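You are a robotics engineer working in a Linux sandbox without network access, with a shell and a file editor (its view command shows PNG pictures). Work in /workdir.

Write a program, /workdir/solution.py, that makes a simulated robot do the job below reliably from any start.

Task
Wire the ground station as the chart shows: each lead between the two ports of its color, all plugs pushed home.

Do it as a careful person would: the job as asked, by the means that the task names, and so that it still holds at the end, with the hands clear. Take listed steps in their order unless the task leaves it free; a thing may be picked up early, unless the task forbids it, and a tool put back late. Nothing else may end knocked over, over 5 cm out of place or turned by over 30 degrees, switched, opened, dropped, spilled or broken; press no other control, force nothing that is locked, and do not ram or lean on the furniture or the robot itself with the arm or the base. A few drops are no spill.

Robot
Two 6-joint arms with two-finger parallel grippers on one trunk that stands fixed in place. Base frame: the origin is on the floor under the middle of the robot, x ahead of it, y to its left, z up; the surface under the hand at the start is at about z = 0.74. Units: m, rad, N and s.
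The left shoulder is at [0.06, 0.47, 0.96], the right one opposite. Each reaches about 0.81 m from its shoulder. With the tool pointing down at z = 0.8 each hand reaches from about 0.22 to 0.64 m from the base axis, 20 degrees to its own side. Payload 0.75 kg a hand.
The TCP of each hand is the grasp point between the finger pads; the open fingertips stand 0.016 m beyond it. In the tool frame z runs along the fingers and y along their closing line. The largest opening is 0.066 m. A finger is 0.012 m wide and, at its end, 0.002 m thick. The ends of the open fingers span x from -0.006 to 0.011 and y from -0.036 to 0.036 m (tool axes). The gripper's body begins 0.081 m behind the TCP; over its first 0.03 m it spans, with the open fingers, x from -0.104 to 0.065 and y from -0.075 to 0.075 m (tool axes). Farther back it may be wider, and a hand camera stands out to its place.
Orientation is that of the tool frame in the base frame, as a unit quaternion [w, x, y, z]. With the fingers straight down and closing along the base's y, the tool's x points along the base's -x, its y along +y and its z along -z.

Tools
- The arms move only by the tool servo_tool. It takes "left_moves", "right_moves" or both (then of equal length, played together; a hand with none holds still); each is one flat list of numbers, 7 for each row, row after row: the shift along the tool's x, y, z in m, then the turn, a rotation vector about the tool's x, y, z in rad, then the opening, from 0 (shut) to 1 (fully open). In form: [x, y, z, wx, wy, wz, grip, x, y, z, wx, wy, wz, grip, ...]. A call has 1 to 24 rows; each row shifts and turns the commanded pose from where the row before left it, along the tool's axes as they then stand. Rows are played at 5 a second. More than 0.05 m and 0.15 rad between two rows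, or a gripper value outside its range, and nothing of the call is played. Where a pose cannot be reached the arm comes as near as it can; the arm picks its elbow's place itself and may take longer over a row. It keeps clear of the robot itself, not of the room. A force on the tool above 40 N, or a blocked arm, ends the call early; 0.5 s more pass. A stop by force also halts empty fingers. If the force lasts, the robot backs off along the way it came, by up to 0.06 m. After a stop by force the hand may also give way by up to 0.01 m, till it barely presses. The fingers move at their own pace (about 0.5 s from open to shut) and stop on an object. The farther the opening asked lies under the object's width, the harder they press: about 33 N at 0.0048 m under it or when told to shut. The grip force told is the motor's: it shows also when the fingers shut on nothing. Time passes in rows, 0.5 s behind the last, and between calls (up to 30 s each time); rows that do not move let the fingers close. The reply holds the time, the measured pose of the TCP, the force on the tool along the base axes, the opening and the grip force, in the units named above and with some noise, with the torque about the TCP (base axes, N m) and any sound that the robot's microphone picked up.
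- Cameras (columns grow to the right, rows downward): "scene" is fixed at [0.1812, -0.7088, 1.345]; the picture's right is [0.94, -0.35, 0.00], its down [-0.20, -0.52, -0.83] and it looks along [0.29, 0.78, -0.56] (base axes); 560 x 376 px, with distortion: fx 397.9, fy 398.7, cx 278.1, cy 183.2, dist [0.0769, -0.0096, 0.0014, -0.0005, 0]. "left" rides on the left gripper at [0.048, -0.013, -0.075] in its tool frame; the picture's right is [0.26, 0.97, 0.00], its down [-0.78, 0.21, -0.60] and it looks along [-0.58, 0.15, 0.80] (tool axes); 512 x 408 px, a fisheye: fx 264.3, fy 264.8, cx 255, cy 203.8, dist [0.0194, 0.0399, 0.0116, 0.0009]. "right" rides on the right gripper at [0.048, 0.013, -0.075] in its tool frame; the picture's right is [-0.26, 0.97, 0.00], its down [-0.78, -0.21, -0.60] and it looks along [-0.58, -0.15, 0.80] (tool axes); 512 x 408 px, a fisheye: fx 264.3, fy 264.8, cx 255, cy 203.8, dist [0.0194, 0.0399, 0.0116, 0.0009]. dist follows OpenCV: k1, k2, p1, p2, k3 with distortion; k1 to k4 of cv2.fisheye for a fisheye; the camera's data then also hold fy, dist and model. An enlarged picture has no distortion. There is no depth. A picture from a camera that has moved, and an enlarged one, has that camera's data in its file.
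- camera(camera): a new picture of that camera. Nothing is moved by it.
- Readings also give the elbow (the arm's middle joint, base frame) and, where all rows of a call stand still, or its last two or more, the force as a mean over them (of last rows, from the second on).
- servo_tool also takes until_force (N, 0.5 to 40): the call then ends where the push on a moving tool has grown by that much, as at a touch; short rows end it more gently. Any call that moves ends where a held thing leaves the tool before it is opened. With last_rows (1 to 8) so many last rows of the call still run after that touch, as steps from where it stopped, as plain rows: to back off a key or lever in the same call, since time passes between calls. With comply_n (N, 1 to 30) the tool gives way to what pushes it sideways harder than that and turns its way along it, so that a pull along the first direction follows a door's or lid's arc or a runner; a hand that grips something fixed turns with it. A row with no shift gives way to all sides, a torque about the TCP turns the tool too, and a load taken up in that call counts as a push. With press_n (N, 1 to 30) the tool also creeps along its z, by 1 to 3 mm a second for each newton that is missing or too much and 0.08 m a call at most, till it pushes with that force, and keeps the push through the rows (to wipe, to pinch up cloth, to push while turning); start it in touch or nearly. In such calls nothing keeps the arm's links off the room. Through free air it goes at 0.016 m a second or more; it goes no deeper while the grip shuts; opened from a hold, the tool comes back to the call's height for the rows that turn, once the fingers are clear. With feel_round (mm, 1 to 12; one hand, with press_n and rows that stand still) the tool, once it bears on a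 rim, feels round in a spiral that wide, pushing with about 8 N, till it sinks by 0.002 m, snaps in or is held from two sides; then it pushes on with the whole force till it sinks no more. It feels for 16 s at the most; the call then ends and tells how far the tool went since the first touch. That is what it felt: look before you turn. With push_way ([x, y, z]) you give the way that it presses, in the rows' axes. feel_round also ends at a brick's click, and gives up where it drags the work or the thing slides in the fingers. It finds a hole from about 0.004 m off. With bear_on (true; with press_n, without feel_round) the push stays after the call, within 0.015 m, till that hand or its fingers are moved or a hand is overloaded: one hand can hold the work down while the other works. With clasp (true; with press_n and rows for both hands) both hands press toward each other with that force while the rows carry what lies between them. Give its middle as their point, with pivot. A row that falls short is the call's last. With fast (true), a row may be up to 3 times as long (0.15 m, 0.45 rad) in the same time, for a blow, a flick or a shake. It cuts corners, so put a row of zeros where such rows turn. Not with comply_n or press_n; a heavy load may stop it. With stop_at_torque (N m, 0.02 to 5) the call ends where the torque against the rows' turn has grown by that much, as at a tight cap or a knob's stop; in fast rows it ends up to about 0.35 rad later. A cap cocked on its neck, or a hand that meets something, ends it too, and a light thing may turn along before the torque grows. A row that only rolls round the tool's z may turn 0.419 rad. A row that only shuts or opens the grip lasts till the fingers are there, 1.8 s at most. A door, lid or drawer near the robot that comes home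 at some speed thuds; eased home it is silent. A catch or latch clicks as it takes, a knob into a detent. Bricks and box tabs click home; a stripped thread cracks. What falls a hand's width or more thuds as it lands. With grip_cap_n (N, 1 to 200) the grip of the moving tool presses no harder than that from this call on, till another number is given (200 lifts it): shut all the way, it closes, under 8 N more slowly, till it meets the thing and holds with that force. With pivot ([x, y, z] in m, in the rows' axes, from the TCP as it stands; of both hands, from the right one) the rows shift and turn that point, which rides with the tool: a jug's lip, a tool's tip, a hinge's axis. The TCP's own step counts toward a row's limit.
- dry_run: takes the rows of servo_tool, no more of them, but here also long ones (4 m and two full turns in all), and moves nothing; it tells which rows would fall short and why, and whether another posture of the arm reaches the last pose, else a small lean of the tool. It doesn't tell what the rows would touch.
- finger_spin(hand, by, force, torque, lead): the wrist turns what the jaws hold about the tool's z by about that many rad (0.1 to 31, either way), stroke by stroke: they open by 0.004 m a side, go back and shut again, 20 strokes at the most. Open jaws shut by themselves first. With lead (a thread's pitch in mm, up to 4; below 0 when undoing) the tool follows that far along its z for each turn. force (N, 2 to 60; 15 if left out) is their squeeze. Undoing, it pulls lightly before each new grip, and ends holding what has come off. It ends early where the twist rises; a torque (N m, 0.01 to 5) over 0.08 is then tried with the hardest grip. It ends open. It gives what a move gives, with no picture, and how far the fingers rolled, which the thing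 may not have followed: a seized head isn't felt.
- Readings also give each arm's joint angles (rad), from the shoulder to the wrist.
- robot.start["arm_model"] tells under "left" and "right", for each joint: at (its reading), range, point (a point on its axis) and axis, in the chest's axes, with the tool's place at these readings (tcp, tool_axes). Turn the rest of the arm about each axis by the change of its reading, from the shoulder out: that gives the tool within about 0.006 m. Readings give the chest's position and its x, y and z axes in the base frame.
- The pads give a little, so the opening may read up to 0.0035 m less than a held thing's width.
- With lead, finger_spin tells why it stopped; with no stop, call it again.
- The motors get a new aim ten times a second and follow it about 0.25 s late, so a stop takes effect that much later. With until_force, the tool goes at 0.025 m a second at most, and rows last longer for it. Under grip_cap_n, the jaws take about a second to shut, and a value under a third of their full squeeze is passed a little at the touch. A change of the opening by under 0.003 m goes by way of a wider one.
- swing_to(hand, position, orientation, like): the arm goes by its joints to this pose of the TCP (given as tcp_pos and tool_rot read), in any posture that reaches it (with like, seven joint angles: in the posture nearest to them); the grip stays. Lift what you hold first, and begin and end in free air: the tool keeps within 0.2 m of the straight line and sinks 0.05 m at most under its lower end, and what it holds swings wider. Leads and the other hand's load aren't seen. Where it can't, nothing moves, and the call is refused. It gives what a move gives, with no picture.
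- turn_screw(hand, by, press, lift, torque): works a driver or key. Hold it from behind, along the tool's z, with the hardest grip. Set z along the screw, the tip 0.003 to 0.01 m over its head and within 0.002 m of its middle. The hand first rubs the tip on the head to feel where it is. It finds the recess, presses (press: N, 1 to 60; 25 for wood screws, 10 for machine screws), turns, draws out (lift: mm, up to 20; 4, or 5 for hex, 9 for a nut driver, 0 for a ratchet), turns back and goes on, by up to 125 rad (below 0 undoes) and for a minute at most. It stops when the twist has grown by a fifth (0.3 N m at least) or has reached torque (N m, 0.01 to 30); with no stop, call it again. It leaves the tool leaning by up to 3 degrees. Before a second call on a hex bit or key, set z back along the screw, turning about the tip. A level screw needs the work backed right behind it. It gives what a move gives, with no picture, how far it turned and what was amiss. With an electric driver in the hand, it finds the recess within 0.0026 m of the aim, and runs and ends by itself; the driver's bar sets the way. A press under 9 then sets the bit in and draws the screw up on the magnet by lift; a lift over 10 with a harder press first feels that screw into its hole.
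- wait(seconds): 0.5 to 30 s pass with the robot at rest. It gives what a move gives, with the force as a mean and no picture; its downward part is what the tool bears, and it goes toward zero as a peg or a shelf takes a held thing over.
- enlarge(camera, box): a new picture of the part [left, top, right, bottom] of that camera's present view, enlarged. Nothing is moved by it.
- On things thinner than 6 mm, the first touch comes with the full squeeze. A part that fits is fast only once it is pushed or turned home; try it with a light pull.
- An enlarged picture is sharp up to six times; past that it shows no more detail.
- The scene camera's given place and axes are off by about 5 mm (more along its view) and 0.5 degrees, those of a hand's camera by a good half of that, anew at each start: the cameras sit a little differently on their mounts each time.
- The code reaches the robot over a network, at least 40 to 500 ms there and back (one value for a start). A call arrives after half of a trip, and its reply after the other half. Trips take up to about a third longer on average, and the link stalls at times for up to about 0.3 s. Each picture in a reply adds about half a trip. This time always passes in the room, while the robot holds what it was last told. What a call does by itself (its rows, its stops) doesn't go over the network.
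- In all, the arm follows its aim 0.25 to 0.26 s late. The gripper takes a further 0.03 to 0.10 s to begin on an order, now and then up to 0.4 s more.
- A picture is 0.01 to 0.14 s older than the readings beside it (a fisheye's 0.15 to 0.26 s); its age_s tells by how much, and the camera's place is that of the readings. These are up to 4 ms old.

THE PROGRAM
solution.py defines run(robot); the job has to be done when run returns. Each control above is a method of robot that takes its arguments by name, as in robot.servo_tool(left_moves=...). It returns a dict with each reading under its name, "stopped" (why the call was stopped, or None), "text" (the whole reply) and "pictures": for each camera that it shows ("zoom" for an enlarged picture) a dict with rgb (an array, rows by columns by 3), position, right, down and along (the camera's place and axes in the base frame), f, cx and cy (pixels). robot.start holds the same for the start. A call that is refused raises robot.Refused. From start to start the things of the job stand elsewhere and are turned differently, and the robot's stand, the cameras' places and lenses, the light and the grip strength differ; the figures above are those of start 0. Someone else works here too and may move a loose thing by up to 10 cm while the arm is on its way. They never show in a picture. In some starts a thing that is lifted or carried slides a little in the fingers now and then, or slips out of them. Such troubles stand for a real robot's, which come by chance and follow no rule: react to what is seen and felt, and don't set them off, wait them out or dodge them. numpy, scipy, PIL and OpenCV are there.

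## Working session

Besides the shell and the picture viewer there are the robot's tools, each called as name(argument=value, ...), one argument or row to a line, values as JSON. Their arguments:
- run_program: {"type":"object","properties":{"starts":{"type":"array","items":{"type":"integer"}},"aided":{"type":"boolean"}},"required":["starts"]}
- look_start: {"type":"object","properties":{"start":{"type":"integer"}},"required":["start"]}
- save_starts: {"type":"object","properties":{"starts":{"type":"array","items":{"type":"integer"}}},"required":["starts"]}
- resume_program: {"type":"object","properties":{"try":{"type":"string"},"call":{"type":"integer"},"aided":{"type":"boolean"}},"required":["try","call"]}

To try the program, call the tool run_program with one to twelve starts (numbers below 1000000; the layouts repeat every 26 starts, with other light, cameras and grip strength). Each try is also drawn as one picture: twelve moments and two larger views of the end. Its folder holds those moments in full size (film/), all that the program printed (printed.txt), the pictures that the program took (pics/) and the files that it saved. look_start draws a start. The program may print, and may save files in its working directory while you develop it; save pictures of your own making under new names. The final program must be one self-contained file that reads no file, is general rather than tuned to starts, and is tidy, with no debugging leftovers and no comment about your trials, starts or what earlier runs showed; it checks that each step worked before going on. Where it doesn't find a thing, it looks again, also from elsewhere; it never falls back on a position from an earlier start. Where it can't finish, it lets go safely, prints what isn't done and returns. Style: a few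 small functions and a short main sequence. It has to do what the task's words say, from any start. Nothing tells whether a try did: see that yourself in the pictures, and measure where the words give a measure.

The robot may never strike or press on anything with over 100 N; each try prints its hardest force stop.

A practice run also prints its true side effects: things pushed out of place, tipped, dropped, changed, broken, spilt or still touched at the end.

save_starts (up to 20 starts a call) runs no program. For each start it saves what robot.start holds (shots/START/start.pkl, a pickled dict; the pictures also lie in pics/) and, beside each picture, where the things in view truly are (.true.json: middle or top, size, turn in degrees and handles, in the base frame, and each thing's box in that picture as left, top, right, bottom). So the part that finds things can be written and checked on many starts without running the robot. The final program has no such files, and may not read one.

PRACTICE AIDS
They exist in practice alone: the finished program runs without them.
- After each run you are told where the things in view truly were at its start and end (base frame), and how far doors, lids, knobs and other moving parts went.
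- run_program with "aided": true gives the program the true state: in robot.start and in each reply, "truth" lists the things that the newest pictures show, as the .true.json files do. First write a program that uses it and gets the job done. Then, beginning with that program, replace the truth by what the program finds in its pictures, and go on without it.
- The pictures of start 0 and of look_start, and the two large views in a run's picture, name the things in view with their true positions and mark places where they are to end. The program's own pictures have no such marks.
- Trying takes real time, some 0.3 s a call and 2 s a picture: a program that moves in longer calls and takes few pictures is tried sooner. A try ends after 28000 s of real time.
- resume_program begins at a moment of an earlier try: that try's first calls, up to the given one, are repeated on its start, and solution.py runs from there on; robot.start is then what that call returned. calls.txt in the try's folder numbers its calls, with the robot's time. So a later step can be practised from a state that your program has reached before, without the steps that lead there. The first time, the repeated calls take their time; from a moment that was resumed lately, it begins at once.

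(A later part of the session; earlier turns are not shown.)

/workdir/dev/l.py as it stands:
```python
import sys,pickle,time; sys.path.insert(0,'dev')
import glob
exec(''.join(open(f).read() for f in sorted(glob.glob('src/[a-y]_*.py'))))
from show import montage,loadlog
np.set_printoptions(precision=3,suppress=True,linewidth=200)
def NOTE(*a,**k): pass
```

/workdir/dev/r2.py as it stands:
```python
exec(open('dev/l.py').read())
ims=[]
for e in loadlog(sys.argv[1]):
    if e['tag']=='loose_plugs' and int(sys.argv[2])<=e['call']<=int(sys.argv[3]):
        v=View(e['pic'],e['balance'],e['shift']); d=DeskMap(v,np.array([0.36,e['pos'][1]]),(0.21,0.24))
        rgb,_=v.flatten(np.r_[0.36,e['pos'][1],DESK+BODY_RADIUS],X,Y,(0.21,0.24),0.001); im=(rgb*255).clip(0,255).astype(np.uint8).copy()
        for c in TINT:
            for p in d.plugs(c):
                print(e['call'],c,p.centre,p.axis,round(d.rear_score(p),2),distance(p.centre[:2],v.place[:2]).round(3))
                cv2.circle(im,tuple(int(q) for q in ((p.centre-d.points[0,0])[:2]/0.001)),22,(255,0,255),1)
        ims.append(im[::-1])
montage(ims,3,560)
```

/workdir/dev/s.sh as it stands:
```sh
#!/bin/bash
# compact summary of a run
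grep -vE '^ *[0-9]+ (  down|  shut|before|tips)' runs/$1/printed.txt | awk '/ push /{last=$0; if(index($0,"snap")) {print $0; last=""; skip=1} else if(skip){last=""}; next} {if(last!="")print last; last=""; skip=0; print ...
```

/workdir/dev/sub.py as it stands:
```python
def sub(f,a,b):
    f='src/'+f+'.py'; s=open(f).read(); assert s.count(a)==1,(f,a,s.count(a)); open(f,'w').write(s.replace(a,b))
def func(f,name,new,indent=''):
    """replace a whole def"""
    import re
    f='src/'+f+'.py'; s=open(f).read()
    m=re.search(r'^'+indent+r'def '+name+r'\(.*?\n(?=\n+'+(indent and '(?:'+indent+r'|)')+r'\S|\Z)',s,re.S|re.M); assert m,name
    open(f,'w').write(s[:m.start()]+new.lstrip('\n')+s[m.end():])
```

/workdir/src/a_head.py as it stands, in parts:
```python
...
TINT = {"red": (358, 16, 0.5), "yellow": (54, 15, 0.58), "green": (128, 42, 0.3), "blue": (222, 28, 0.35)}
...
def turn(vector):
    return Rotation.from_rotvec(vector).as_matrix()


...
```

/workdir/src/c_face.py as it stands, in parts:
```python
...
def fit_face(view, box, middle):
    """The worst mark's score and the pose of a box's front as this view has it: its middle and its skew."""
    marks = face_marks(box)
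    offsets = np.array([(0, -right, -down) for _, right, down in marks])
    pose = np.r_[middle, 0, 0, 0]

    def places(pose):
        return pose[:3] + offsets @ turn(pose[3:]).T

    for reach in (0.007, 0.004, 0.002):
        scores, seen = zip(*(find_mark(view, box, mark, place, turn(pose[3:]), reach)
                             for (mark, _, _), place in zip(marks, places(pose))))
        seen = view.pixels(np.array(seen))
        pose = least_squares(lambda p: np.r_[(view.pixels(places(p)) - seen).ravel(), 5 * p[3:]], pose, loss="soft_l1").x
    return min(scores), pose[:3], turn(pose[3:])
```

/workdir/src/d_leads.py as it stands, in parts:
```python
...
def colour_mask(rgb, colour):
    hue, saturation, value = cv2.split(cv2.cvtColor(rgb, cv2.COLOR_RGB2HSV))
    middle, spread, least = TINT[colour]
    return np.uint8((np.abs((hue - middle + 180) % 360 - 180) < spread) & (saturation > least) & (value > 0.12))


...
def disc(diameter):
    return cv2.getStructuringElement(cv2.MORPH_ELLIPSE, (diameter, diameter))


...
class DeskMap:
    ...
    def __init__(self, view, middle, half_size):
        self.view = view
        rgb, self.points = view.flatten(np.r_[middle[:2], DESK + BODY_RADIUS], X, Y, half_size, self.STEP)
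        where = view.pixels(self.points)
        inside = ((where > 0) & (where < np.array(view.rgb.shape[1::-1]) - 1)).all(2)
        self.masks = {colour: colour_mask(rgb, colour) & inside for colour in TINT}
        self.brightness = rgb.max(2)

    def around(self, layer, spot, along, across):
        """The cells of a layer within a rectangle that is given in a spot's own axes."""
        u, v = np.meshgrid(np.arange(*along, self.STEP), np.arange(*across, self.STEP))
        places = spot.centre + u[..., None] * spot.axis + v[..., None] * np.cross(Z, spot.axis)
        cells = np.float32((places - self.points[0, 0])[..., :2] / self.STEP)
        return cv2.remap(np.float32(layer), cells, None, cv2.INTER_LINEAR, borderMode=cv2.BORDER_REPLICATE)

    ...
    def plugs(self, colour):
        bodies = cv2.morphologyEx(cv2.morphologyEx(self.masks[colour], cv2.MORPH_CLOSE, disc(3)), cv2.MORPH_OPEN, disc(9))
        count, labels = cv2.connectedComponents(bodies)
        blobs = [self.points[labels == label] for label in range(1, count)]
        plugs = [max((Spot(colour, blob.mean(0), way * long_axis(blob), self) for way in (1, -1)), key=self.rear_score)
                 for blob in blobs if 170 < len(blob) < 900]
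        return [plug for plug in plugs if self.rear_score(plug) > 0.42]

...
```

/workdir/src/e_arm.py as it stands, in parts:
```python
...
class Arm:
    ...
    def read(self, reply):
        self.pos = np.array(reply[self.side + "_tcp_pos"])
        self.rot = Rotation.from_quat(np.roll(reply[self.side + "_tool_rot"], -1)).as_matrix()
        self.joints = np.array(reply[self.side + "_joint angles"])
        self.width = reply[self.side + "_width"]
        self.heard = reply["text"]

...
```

View /workdir/v/g.png

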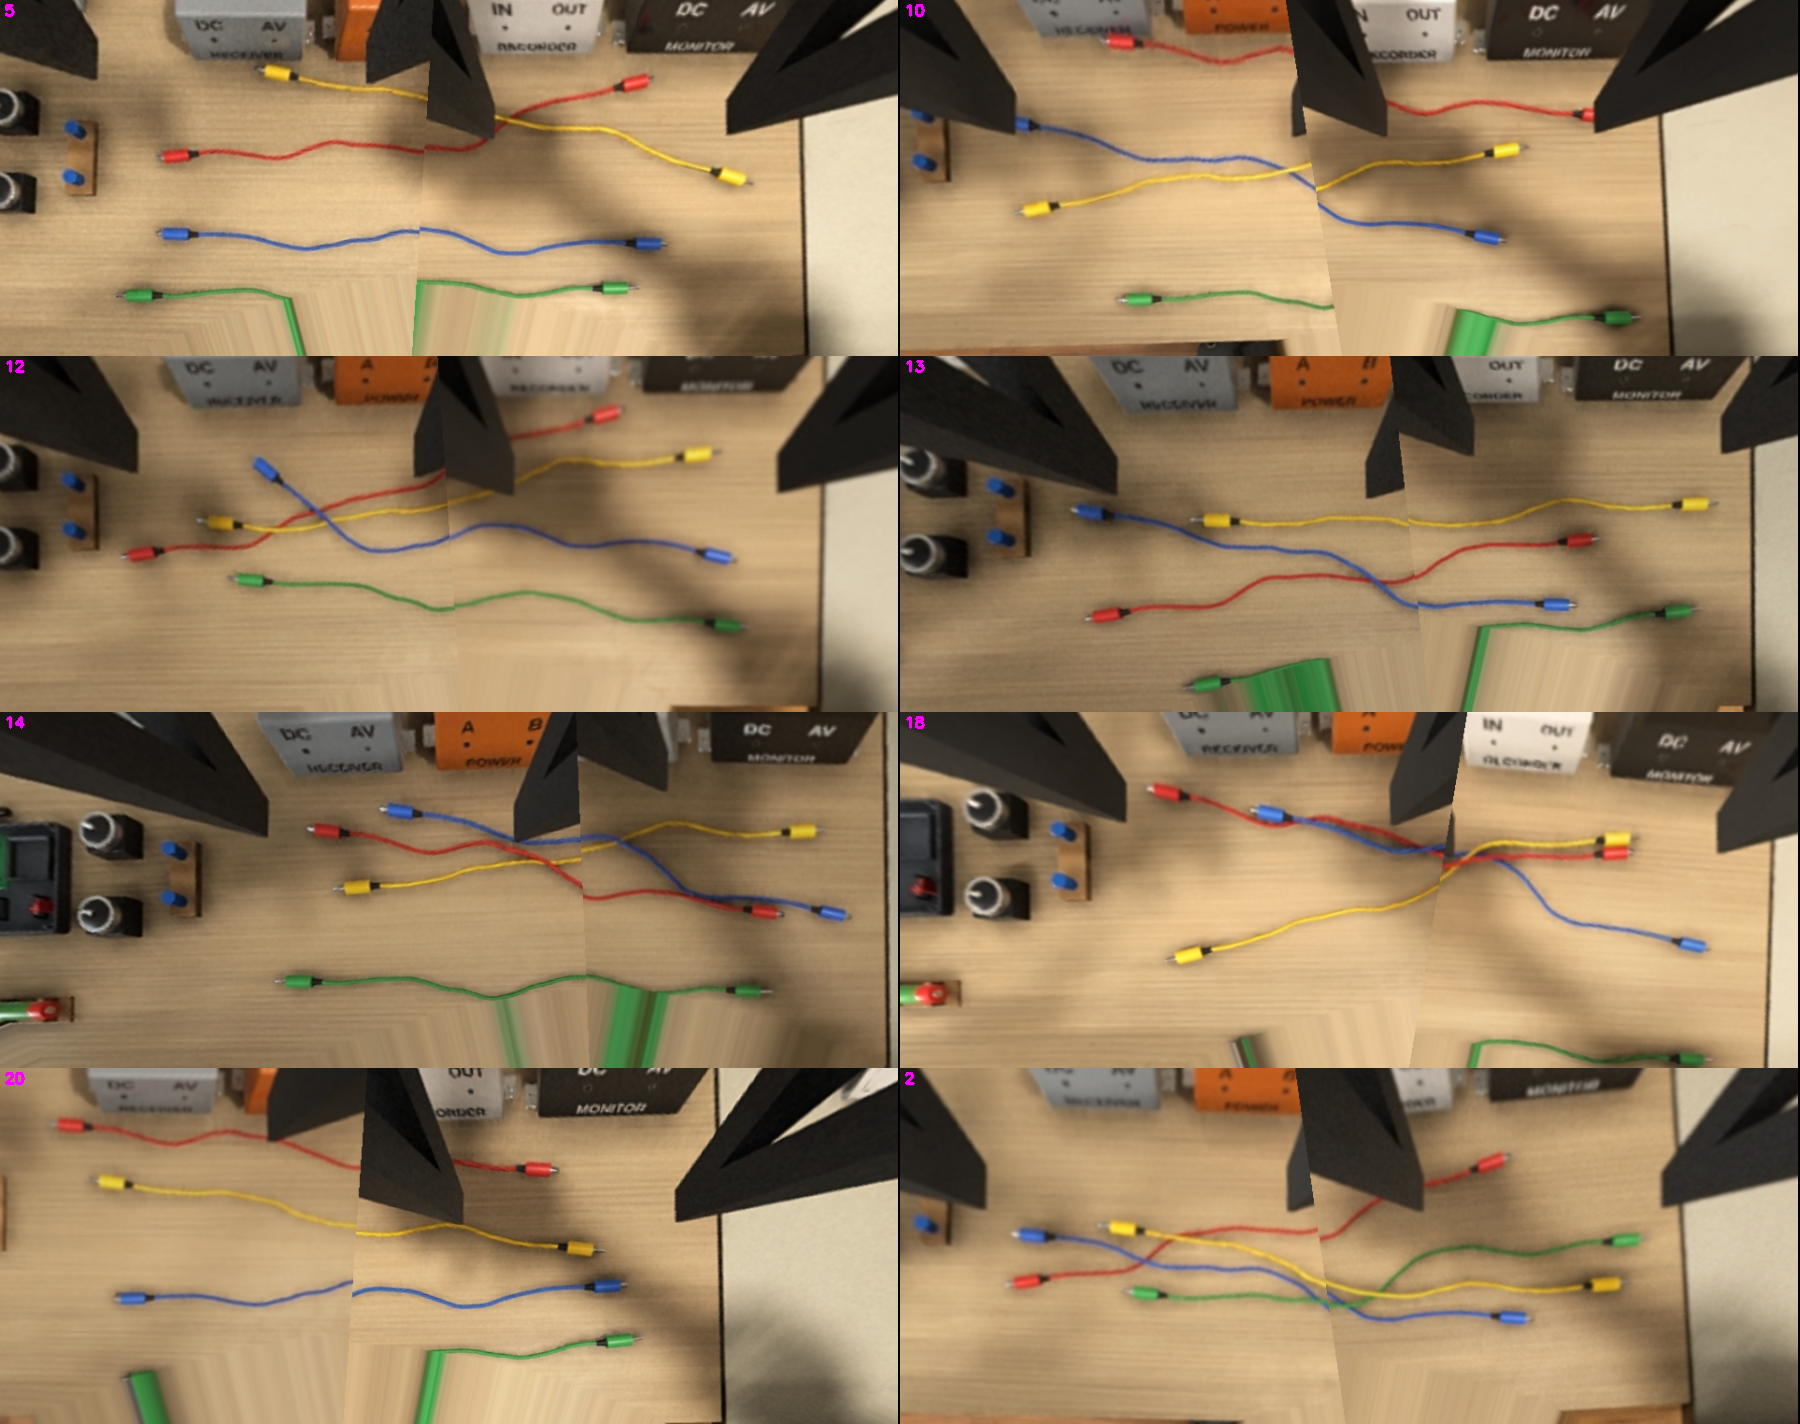

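```bash
cd /workdir && grep -E '  down|  shut|handle|tug' runs/016_start13/printed.txt | cut -c1-130 | head -70; grep -E '  down|  shut|handle|tug' runs/016_start0/printed.txt | cut -c1-130 | head -50
```

```text
 101 handle colour=yellow at=[0.420 -0.339 0.747] port=RECORDERIN arm=right
 114   down at=[1.6 0.4 2.0] turn=[-0.0 0.1 0.0] F=[-2.6 -1.2 8.3]
 116   shut at=[1.0 0.0 2.0] turn=[-0.3 -0.1 0.1] w=10.90
 172 handle colour=blue at=[0.416 0.296 0.746] port=POWERB arm=left
 188   down at=[-0.2 -0.2 1.1] turn=[0.2 -0.3 0.4] F=[-2.2 1.4 2.7]
 189   down at=[-0.2 -0.5 1.1] turn=[0.3 -0.3 0.2] F=[-4.4 2.5 9.6]
 191   shut at=[-0.2 1.3 0.7] turn=[0.4 -0.1 0.3] w=11.00
 249 handle colour=yellow at=[0.414 0.215 0.747] port=RECEIVERAV arm=left
 263   down at=[-0.6 -1.6 1.5] turn=[0.1 -0.1 0.1] F=[-2.7 2.4 3.5]
 264   down at=[-0.7 -1.9 1.5] turn=[0.1 -0.3 0.1] F=[-5.2 4.3 9.0]
 266   shut at=[-0.9 -0.6 1.3] turn=[0.5 -0.1 0.1] w=10.90
 319 handle colour=blue at=[0.316 -0.235 0.746] port=MONITORDC arm=right
 333   down at=[-0.1 1.1 1.6] turn=[-0.2 -0.2 0.2] F=[-1.2 -1.9 3.4]
 334   down at=[-0.0 1.3 1.6] turn=[-0.3 -0.1 0.1] F=[-4.0 -3.0 11.0]
 336   shut at=[-0.3 -0.5 1.4] turn=[-0.7 -0.1 0.3] w=10.90
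 388 handle colour=red at=[0.312 0.281 0.746] port=RECEIVERDC arm=left
 401   down at=[-1.4 -1.0 1.3] turn=[-0.4 0.1 0.2] F=[-2.3 2.4 5.0]
 403   shut at=[-1.5 -1.3 1.4] turn=[-0.4 0.0 0.3] w=10.90
 456 handle colour=green at=[0.306 -0.321 0.746] port=MONITORAV arm=right
 470   down at=[-3.4 3.6 1.9] turn=[0.1 -0.1 0.6] F=[-2.3 -1.3 6.2]
 471   down at=[-3.5 3.8 1.8] turn=[0.1 -0.3 0.7] F=[-3.7 -2.2 14.6]
 473   shut at=[-4.1 1.1 1.8] turn=[-0.3 -0.4 0.5] w=11.00
 529 handle colour=green at=[0.252 0.067 0.746] port=RECORDEROUT arm=right
 545   down at=[1.2 1.0 1.9] turn=[0.2 -0.1 -0.0] F=[-1.0 -3.1 4.9]
 546   down at=[2.0 0.1 1.8] turn=[0.5 -0.2 0.0] F=[-2.0 -7.8 7.5]
 548   shut at=[2.5 -1.7 1.9] turn=[0.8 -0.1 -0.5] w=10.90
 101 handle colour=red at=[0.480 0.357 0.747] port=RECEIVERDC arm=None
 101 tug arm=left at=[0.474 0.290 0.746] angles=[75.0 -20.0 30.0] end=[0.380 0.240 0.747]
 115   down at=[0.2 -0.1 3.6] turn=[0.6 -0.2 -0.0] F=[-6.0 3.2 8.8]
 117   shut at=[-1.0 -1.5 0.3] turn=[0.5 -0.7 -0.4] w=0.00
 149 handle colour=red at=[0.480 0.356 0.747] port=RECEIVERDC arm=None
 149 tug arm=left at=[0.474 0.284 0.746] angles=[75.1 -20.0 30.0] end=[0.380 0.240 0.747]
 161   down at=[-0.5 -0.5 3.3] turn=[0.1 0.0 -0.0] F=[-8.1 1.5 8.9]
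 192 handle colour=yellow at=[0.473 -0.244 0.747] port=RECORDERIN arm=None
 192 tug arm=left at=[0.474 -0.103 0.746] angles=[-84.8 30.0 30.0] end=[0.380 -0.040 0.747]
 207   down at=[-0.1 1.0 6.9] turn=[-0.1 -0.3 -0.0] F=[-1.2 0.9 0.4]
 209   shut at=[-0.4 1.9 5.0] turn=[-0.3 -0.3 -0.1] w=0.00
 241 handle colour=yellow at=[0.473 -0.241 0.747] port=RECORDERIN arm=None
 241 tug arm=left at=[0.474 -0.102 0.746] angles=[-85.1 30.0 30.0] end=[0.380 -0.040 0.747]
 255   down at=[3.7 1.5 6.2] turn=[-0.6 -0.3 -0.3] F=[-5.0 6.3 5.0]
 257   shut at=[4.7 1.6 3.9] turn=[-1.0 -0.2 -0.2] w=0.00
 289 handle colour=yellow at=[0.473 -0.238 0.747] port=RECORDERIN arm=None
 289 tug arm=left at=[0.474 -0.104 0.746] angles=[-86.0 30.0 30.0] end=[0.380 -0.040 0.747]
 301   down at=[3.1 1.5 6.6] turn=[-0.5 -0.1 -0.3] F=[-5.2 6.8 5.4]
 303   shut at=[4.7 2.6 4.1] turn=[-1.1 -0.5 -0.5] w=0.00
 335 handle colour=yellow at=[0.475 -0.233 0.747] port=RECORDERIN arm=None
 335 tug arm=left at=[0.472 -0.104 0.746] angles=[-86.6 30.0 30.0] end=[0.380 -0.040 0.747]
 351   down at=[3.7 2.0 6.1] turn=[-0.5 -0.5 -0.3] F=[-4.5 6.1 5.6]
 353   shut at=[5.6 2.6 3.6] turn=[-0.9 -0.3 -0.1] w=0.00
 385 handle colour=yellow at=[0.476 -0.232 0.747] port=RECORDERIN arm=None
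 385 tug arm=right at=[0.472 -0.109 0.746] angles=[-87.3 30.0 30.0] end=[0.340 -0.080 0.747]
 415 handle colour=yellow at=[0.476 -0.232 0.747] port=RECORDERIN arm=None
 415 tug arm=right at=[0.469 -0.146 0.746] angles=[-90.6 30.0 30.0] end=[0.380 -0.120 0.747]
 431   down at=[-2.5 1.8 3.2] turn=[0.3 -0.6 -0.0] F=[-4.4 -3.5 4.3]
 432   down at=[-2.5 2.1 3.0] turn=[0.1 -0.6 0.0] F=[-7.2 -5.4 8.1]
 434   shut at=[-4.7 4.2 -0.9] turn=[0.5 -0.9 0.1] w=2.40
 466 handle colour=red at=[0.371 -0.111 0.747] port=POWERA arm=left
 482   down at=[1.1 2.0 4.9] turn=[-0.4 -0.0 0.1] F=[-3.7 6.4 3.4]
 484   shut at=[2.6 2.3 3.7] turn=[-0.5 -0.0 0.2] w=11.10
 536 handle colour=yellow at=[0.402 0.262 0.746] port=RECEIVERAV arm=left
 553   down at=[-0.1 -0.6 2.4] turn=[0.2 -0.5 0.4] F=[-2.2 2.0 0.4]
 554   down at=[-0.2 -0.8 2.2] turn=[0.2 -0.6 0.3] F=[-4.2 3.0 8.1]
 556   shut at=[-1.0 2.1 1.9] turn=[0.4 -0.0 0.0] w=10.80
 613 handle colour=red at=[0.466 0.380 0.747] port=RECEIVERDC arm=left
 625   down at=[-0.5 -0.7 6.9] turn=[0.4 0.2 0.1] F=[-13.1 0.6 19.4]
 627   shut at=[-1.1 -4.8 2.5] turn=[0.4 -0.7 -0.1] w=11.60
 692 handle colour=blue at=[0.313 -0.274 0.746] port=MONITORDC arm=right
 707   down at=[-0.4 0.6 1.2] turn=[-0.1 -0.0 -0.1] F=[-2.3 -3.4 5.9]
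 709   shut at=[-1.1 1.3 0.8] turn=[0.1 -0.4 -0.0] w=10.80
 761 handle colour=yellow at=[0.408 -0.173 0.746] port=RECORDERIN arm=right
 776   down at=[1.4 1.3 2.2] turn=[-0.0 -0.0 -0.1] F=[-4.0 -3.0 3.8]
 778   shut at=[1.2 1.7 2.0] turn=[-0.2 0.1 -0.3] w=10.80
 833 handle colour=green at=[0.269 -0.182 0.746] port=MONITORAV arm=right
 848   down at=[0.7 0.3 1.6] turn=[-0.3 -0.1 -0.2] F=[-1.6 -3.8 3.6]
 849   down at=[0.7 0.4 1.5] turn=[-0.4 -0.2 -0.3] F=[-3.0 -3.7 10.5]
 851   shut at=[0.5 3.8 1.0] turn=[-0.1 -0.5 -0.2] w=10.80
```

```bash
cd /workdir && dev/s.sh 016_start13 | grep -v ' fit q' | head -60; cat dev/r1.py | head -60
```

```text
   3 mount error=[-3.3 1.7 4.9]
   9 mount error=[0.4 -1.1 -0.3]
  42 box box=RECEIVER arm=left score=0.86 seen=[0.536 0.201 0.779] rough=[-1.8 -4.5 0.2] skew=[0.3 0.5 2.7]
  49 box box=POWER arm=left score=0.80 seen=[0.536 0.046 0.778] rough=[3.6 -4.0 -2.1] skew=[0.2 1.3 2.2]
  59 box box=MONITOR arm=right score=0.82 seen=[0.530 -0.288 0.780] rough=[-2.7 -0.0 1.2] skew=[0.2 -0.3 1.4]
  66 box box=RECORDER arm=right score=0.86 seen=[0.530 -0.118 0.780] rough=[-2.2 -0.9 1.0] skew=[-0.1 0.1 0.5]
  73 box box=POWER arm=right score=0.80 seen=[0.529 0.037 0.780] rough=[0.3 -0.4 -1.1] skew=[-0.0 -0.5 0.5]
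 101 handle colour=yellow at=[0.420 -0.339 0.747] port=RECORDERIN arm=right
 127 line score=0.87 turn=[0.0 -0.9 2.3] off=[1.1 0.7 0.7] hole=[0.0 0.0 0.0]
 141 push err=[15.9 0.1 -1.2] lead=6.60 F[-11.0 -6.5 5.0] w10.9 snap true [0.519, -0.09, 0.78] -90.0 90
 172 handle colour=blue at=[0.416 0.296 0.746] port=POWERB arm=left
 202 line score=0.93 turn=[-0.0 2.1 1.4] off=[0.5 -0.6 2.0] hole=[0.0 -0.8 -0.2]
 206 line score=0.93 turn=[0.0 -0.1 0.1] off=[2.4 0.1 -1.1] hole=[0.0 -0.8 -0.4]
 218 push err=[9.7 -1.3 -1.7] lead=8.60 F[-12.1 9.5 3.4] w10.9 snap true [0.516, 0.005, 0.779] 94.0 93
 249 handle colour=yellow at=[0.414 0.215 0.747] port=RECEIVERAV arm=left
 275 line score=0.97 turn=[0.0 -0.0 2.5] off=[-1.7 -0.7 2.1] hole=[0.0 0.0 0.0]
 288 push err=[14.3 -0.6 -1.3] lead=5.60 F[-10.2 5.3 5.0] w10.9 snap true [0.518, 0.16, 0.78] 90.0 91
 319 handle colour=blue at=[0.316 -0.235 0.746] port=MONITORDC arm=right
 346 line score=0.91 turn=[0.0 -0.8 2.1] off=[-2.1 -0.5 1.6] hole=[0.0 -0.2 -0.4]
 357 push err=[10.9 0.1 -0.2] lead=4.10 F[-10.0 -4.3 5.7] w10.9 snap true [0.516, -0.26, 0.78] -89.0 90
 388 handle colour=red at=[0.312 0.281 0.746] port=RECEIVERDC arm=left
 414 line score=0.98 turn=[-0.0 0.8 1.6] off=[0.6 0.3 3.7] hole=[0.0 0.2 0.0]
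 425 push err=[9.0 -0.4 -0.7] lead=5.60 F[-10.7 4.6 4.0] w10.9 snap true [0.515, 0.22, 0.78] 88.0 89
 456 handle colour=green at=[0.306 -0.321 0.746] port=MONITORAV arm=right
 483 line score=0.88 turn=[0.0 -0.6 1.4] off=[-2.5 -0.0 0.4] hole=[0.0 0.0 -0.2]
 498 push err=[15.9 -0.3 -1.8] lead=10.20 F[-15.7 -3.8 6.0] w10.9 snap true [0.519, -0.32, 0.779] -86.0 92
 529 handle colour=green at=[0.252 0.067 0.746] port=RECORDEROUT arm=right
 559 line score=0.87 turn=[0.0 -0.3 0.3] off=[2.7 -0.4 0.6] hole=[0.0 0.0 0.0]
 573 push err=[15.8 0.4 -1.5] lead=7.10 F[-15.0 -8.6 7.9] w10.9 snap true [0.519, -0.15, 0.78] 92.0 91
Traceback (most recent call last):
  File "solution.py", line 862, in run
    try: _run(Proxy(robot))
         ~~~~^^^^^^^^^^^^^^
  File "solution.py", line 807, in run
    plugs = [plug for plug in loose_plugs(arms, ports, SHIFTS[misses]) if port_for(plug, ports)]
                              ~~~~~~~~~~~^^^^^^^^^^^^^^^^^^^^^^^^^^^^^
  File "solution.py", line 546, in loose_plugs
    arm.move(np.array([x, middle + y * arm.sign, DESK + 0.23]) + shift * (1, arm.sign, 1), attitude(0, 0, pitch))
    ~~~~~~~~^^^^^^^^^^^^^^^^^^^^^^^^^^^^^^^^^^^^^^^^^^^^^^^^^^^^^^^^^^^^^^^^^^^^^^^^^^^^^^^^^^^^^^^^^^^^^^^^^^^^^
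  File "solution.py", line 416, in move
    self.play(self.path(np.array(pos), self.aim[1] if rot is None else rot, step))
    ~~~~~~~~~^^^^^^^^^^^^^^^^^^^^^^^^^^^^^^^^^^^^^^^^^^^^^^^^^^^^^^^^^^^^^^^^^^^^^
  File "solution.py", line 405, in play
    raise Trouble(f"the {self.side} arm did not get through: {reply['stopped'] or 'out of reach'}")
<run_path>.Trouble: the left arm did not get through: out of reach
exec(open('dev/l.py').read())
def ik(side,pos,rot):
    sh=np.array([0.06,0.47*side,0.96])
    w=pos-0.2*rot[:,2]-sh; d=np.linalg.norm(w)
    dip=np.arccos(min(1,d/0.606))-np.arcsin(w[2]/d)
    fore=Rotation.from_euler('ZY',[np.arctan2(w[1],w[0]),dip+np.pi/2]).as_matrix()
    return d,Rotation.from_matrix(fore.T@rot).as_euler('ZYZ')
if __name__=='__main__':
  for e in loadlog('012_start0'):
    if e['call']>75: print(e['call'],e['side'],e['tag'],e['pos'],angles_of(e['rot']),*ik(1 if e['side']=='left' else -1,e['pos'],e['rot']))
  rot=attitude(89.5,-30)
  for dz in (0,0.03,0.1): print(ik(-1,np.array([0.465,-0.179,0.746])-rot@HELD-dz*rot[:,2],rot))
```

```bash
cd /workdir && cp -r src src_016 && cat > dev/ed1.py <<'EOF'
exec(open('dev/sub.py').read())
sub('d_leads','''        self.masks = {colour: colour_mask(rgb, colour) & inside for colour in TINT}
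''','''        inside[[0, -1]] = inside[:, [0, -1]] = False
        self.masks = {colour: colour_mask(rgb, colour) & inside for colour in TINT}
        self.others = {colour: sum(self.masks.values()) - mask for colour, mask in self.masks.items()}
''')
func('d_leads','crowded','''
    def crowded(self, spot, half_width=0.018):
        """Whether another lead lies where the fingers would come down."""
        return self.around(self.others[spot.colour], spot, (-0.016, 0.012), (-half_width, half_width)).sum() > 30
''','    ')
sub('d_leads','''        bodies = cv2.morphologyEx(cv2.morphologyEx(self.masks[colour], cv2.MORPH_CLOSE, disc(3)), cv2.MORPH_OPEN, disc(9))
''','''        """The plugs of one colour, also where another cable runs across them."""
        mask = self.masks[colour]
        crossed = cv2.morphologyEx(mask, cv2.MORPH_CLOSE, disc(11)) & cv2.dilate(self.others[colour], disc(5))
        bodies = cv2.morphologyEx(cv2.morphologyEx(mask | crossed, cv2.MORPH_CLOSE, disc(3)), cv2.MORPH_OPEN, disc(9))
''')
sub('c_face','''    return min(scores), pose[:3], turn(pose[3:])''','''    return sorted(scores)[1], pose[:3], turn(pose[3:])''')
sub('c_face','''"""The worst mark's score and the pose of a box's front as this view has it: its middle and its skew."""''','''"""A score, and the middle and the skew of a box's front as this view has them. A finger may hide one mark."""''')
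EOF
python3 dev/ed1.py && python3 dev/r2.py 016_start13 575 700
```

```text
583 red [0.542 0.242 0.747] [0.999 0.045 0.   ] 0.74 0.3
583 yellow [0.544 0.177 0.747] [ 0.999 -0.041 -0.   ] 0.81 0.3
583 yellow [0.506 0.175 0.746] [-1. -0. -0.] 0.78 0.262
586 red [0.541 0.238 0.747] [ 0.998  0.061 -0.   ] 0.77 0.253
586 yellow [0.543 0.172 0.747] [ 1.    -0.009 -0.   ] 0.81 0.258
589 yellow [0.545 0.199 0.747] [ 0.995  0.102 -0.   ] 0.84 0.333
589 blue [0.547 0.024 0.747] [ 1.     0.018 -0.   ] 0.76 0.289
595 green [ 0.554 -0.321  0.747] [ 1.     0.009 -0.   ] 0.76 0.316
595 blue [ 0.555 -0.253  0.747] [ 0.999 -0.038 -0.   ] 0.83 0.315
598 red [ 0.382 -0.214  0.746] [-0.1   -0.995  0.   ] 0.57 0.128
598 green [ 0.553 -0.32   0.747] [ 1.    0.02 -0.  ] 0.74 0.27
598 blue [ 0.553 -0.251  0.747] [ 0.999 -0.052 -0.   ] 0.78 0.274
601 red [ 0.383 -0.215  0.746] [-0.076 -0.997  0.   ] 0.63 0.164
601 yellow [ 0.553 -0.083  0.747] [ 1.    -0.005 -0.   ] 0.82 0.299
601 green [ 0.553 -0.15   0.747] [ 0.998 -0.059 -0.   ] 0.75 0.3
601 blue [ 0.555 -0.275  0.747] [ 0.999 -0.044 -0.   ] 0.79 0.341
607 red [0.54  0.255 0.747] [ 0.993  0.12  -0.   ] 0.74 0.307
607 yellow [0.541 0.187 0.747] [ 0.996  0.089 -0.   ] 0.81 0.28
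607 yellow [0.504 0.186 0.746] [-0.997 -0.076  0.   ] 0.77 0.244
607 blue [0.544 0.016 0.747] [1.    0.007 0.   ] 0.76 0.282
610 red [0.537 0.25  0.747] [ 0.99   0.138 -0.   ] 0.77 0.256
610 yellow [ 0.549 -0.094  0.747] [ 0.995 -0.096 -0.   ] 0.82 0.311
610 yellow [ 0.511 -0.097  0.746] [-1.    -0.022  0.   ] 0.79 0.286
610 yellow [0.538 0.183 0.747] [ 0.997  0.074 -0.   ] 0.82 0.23
```

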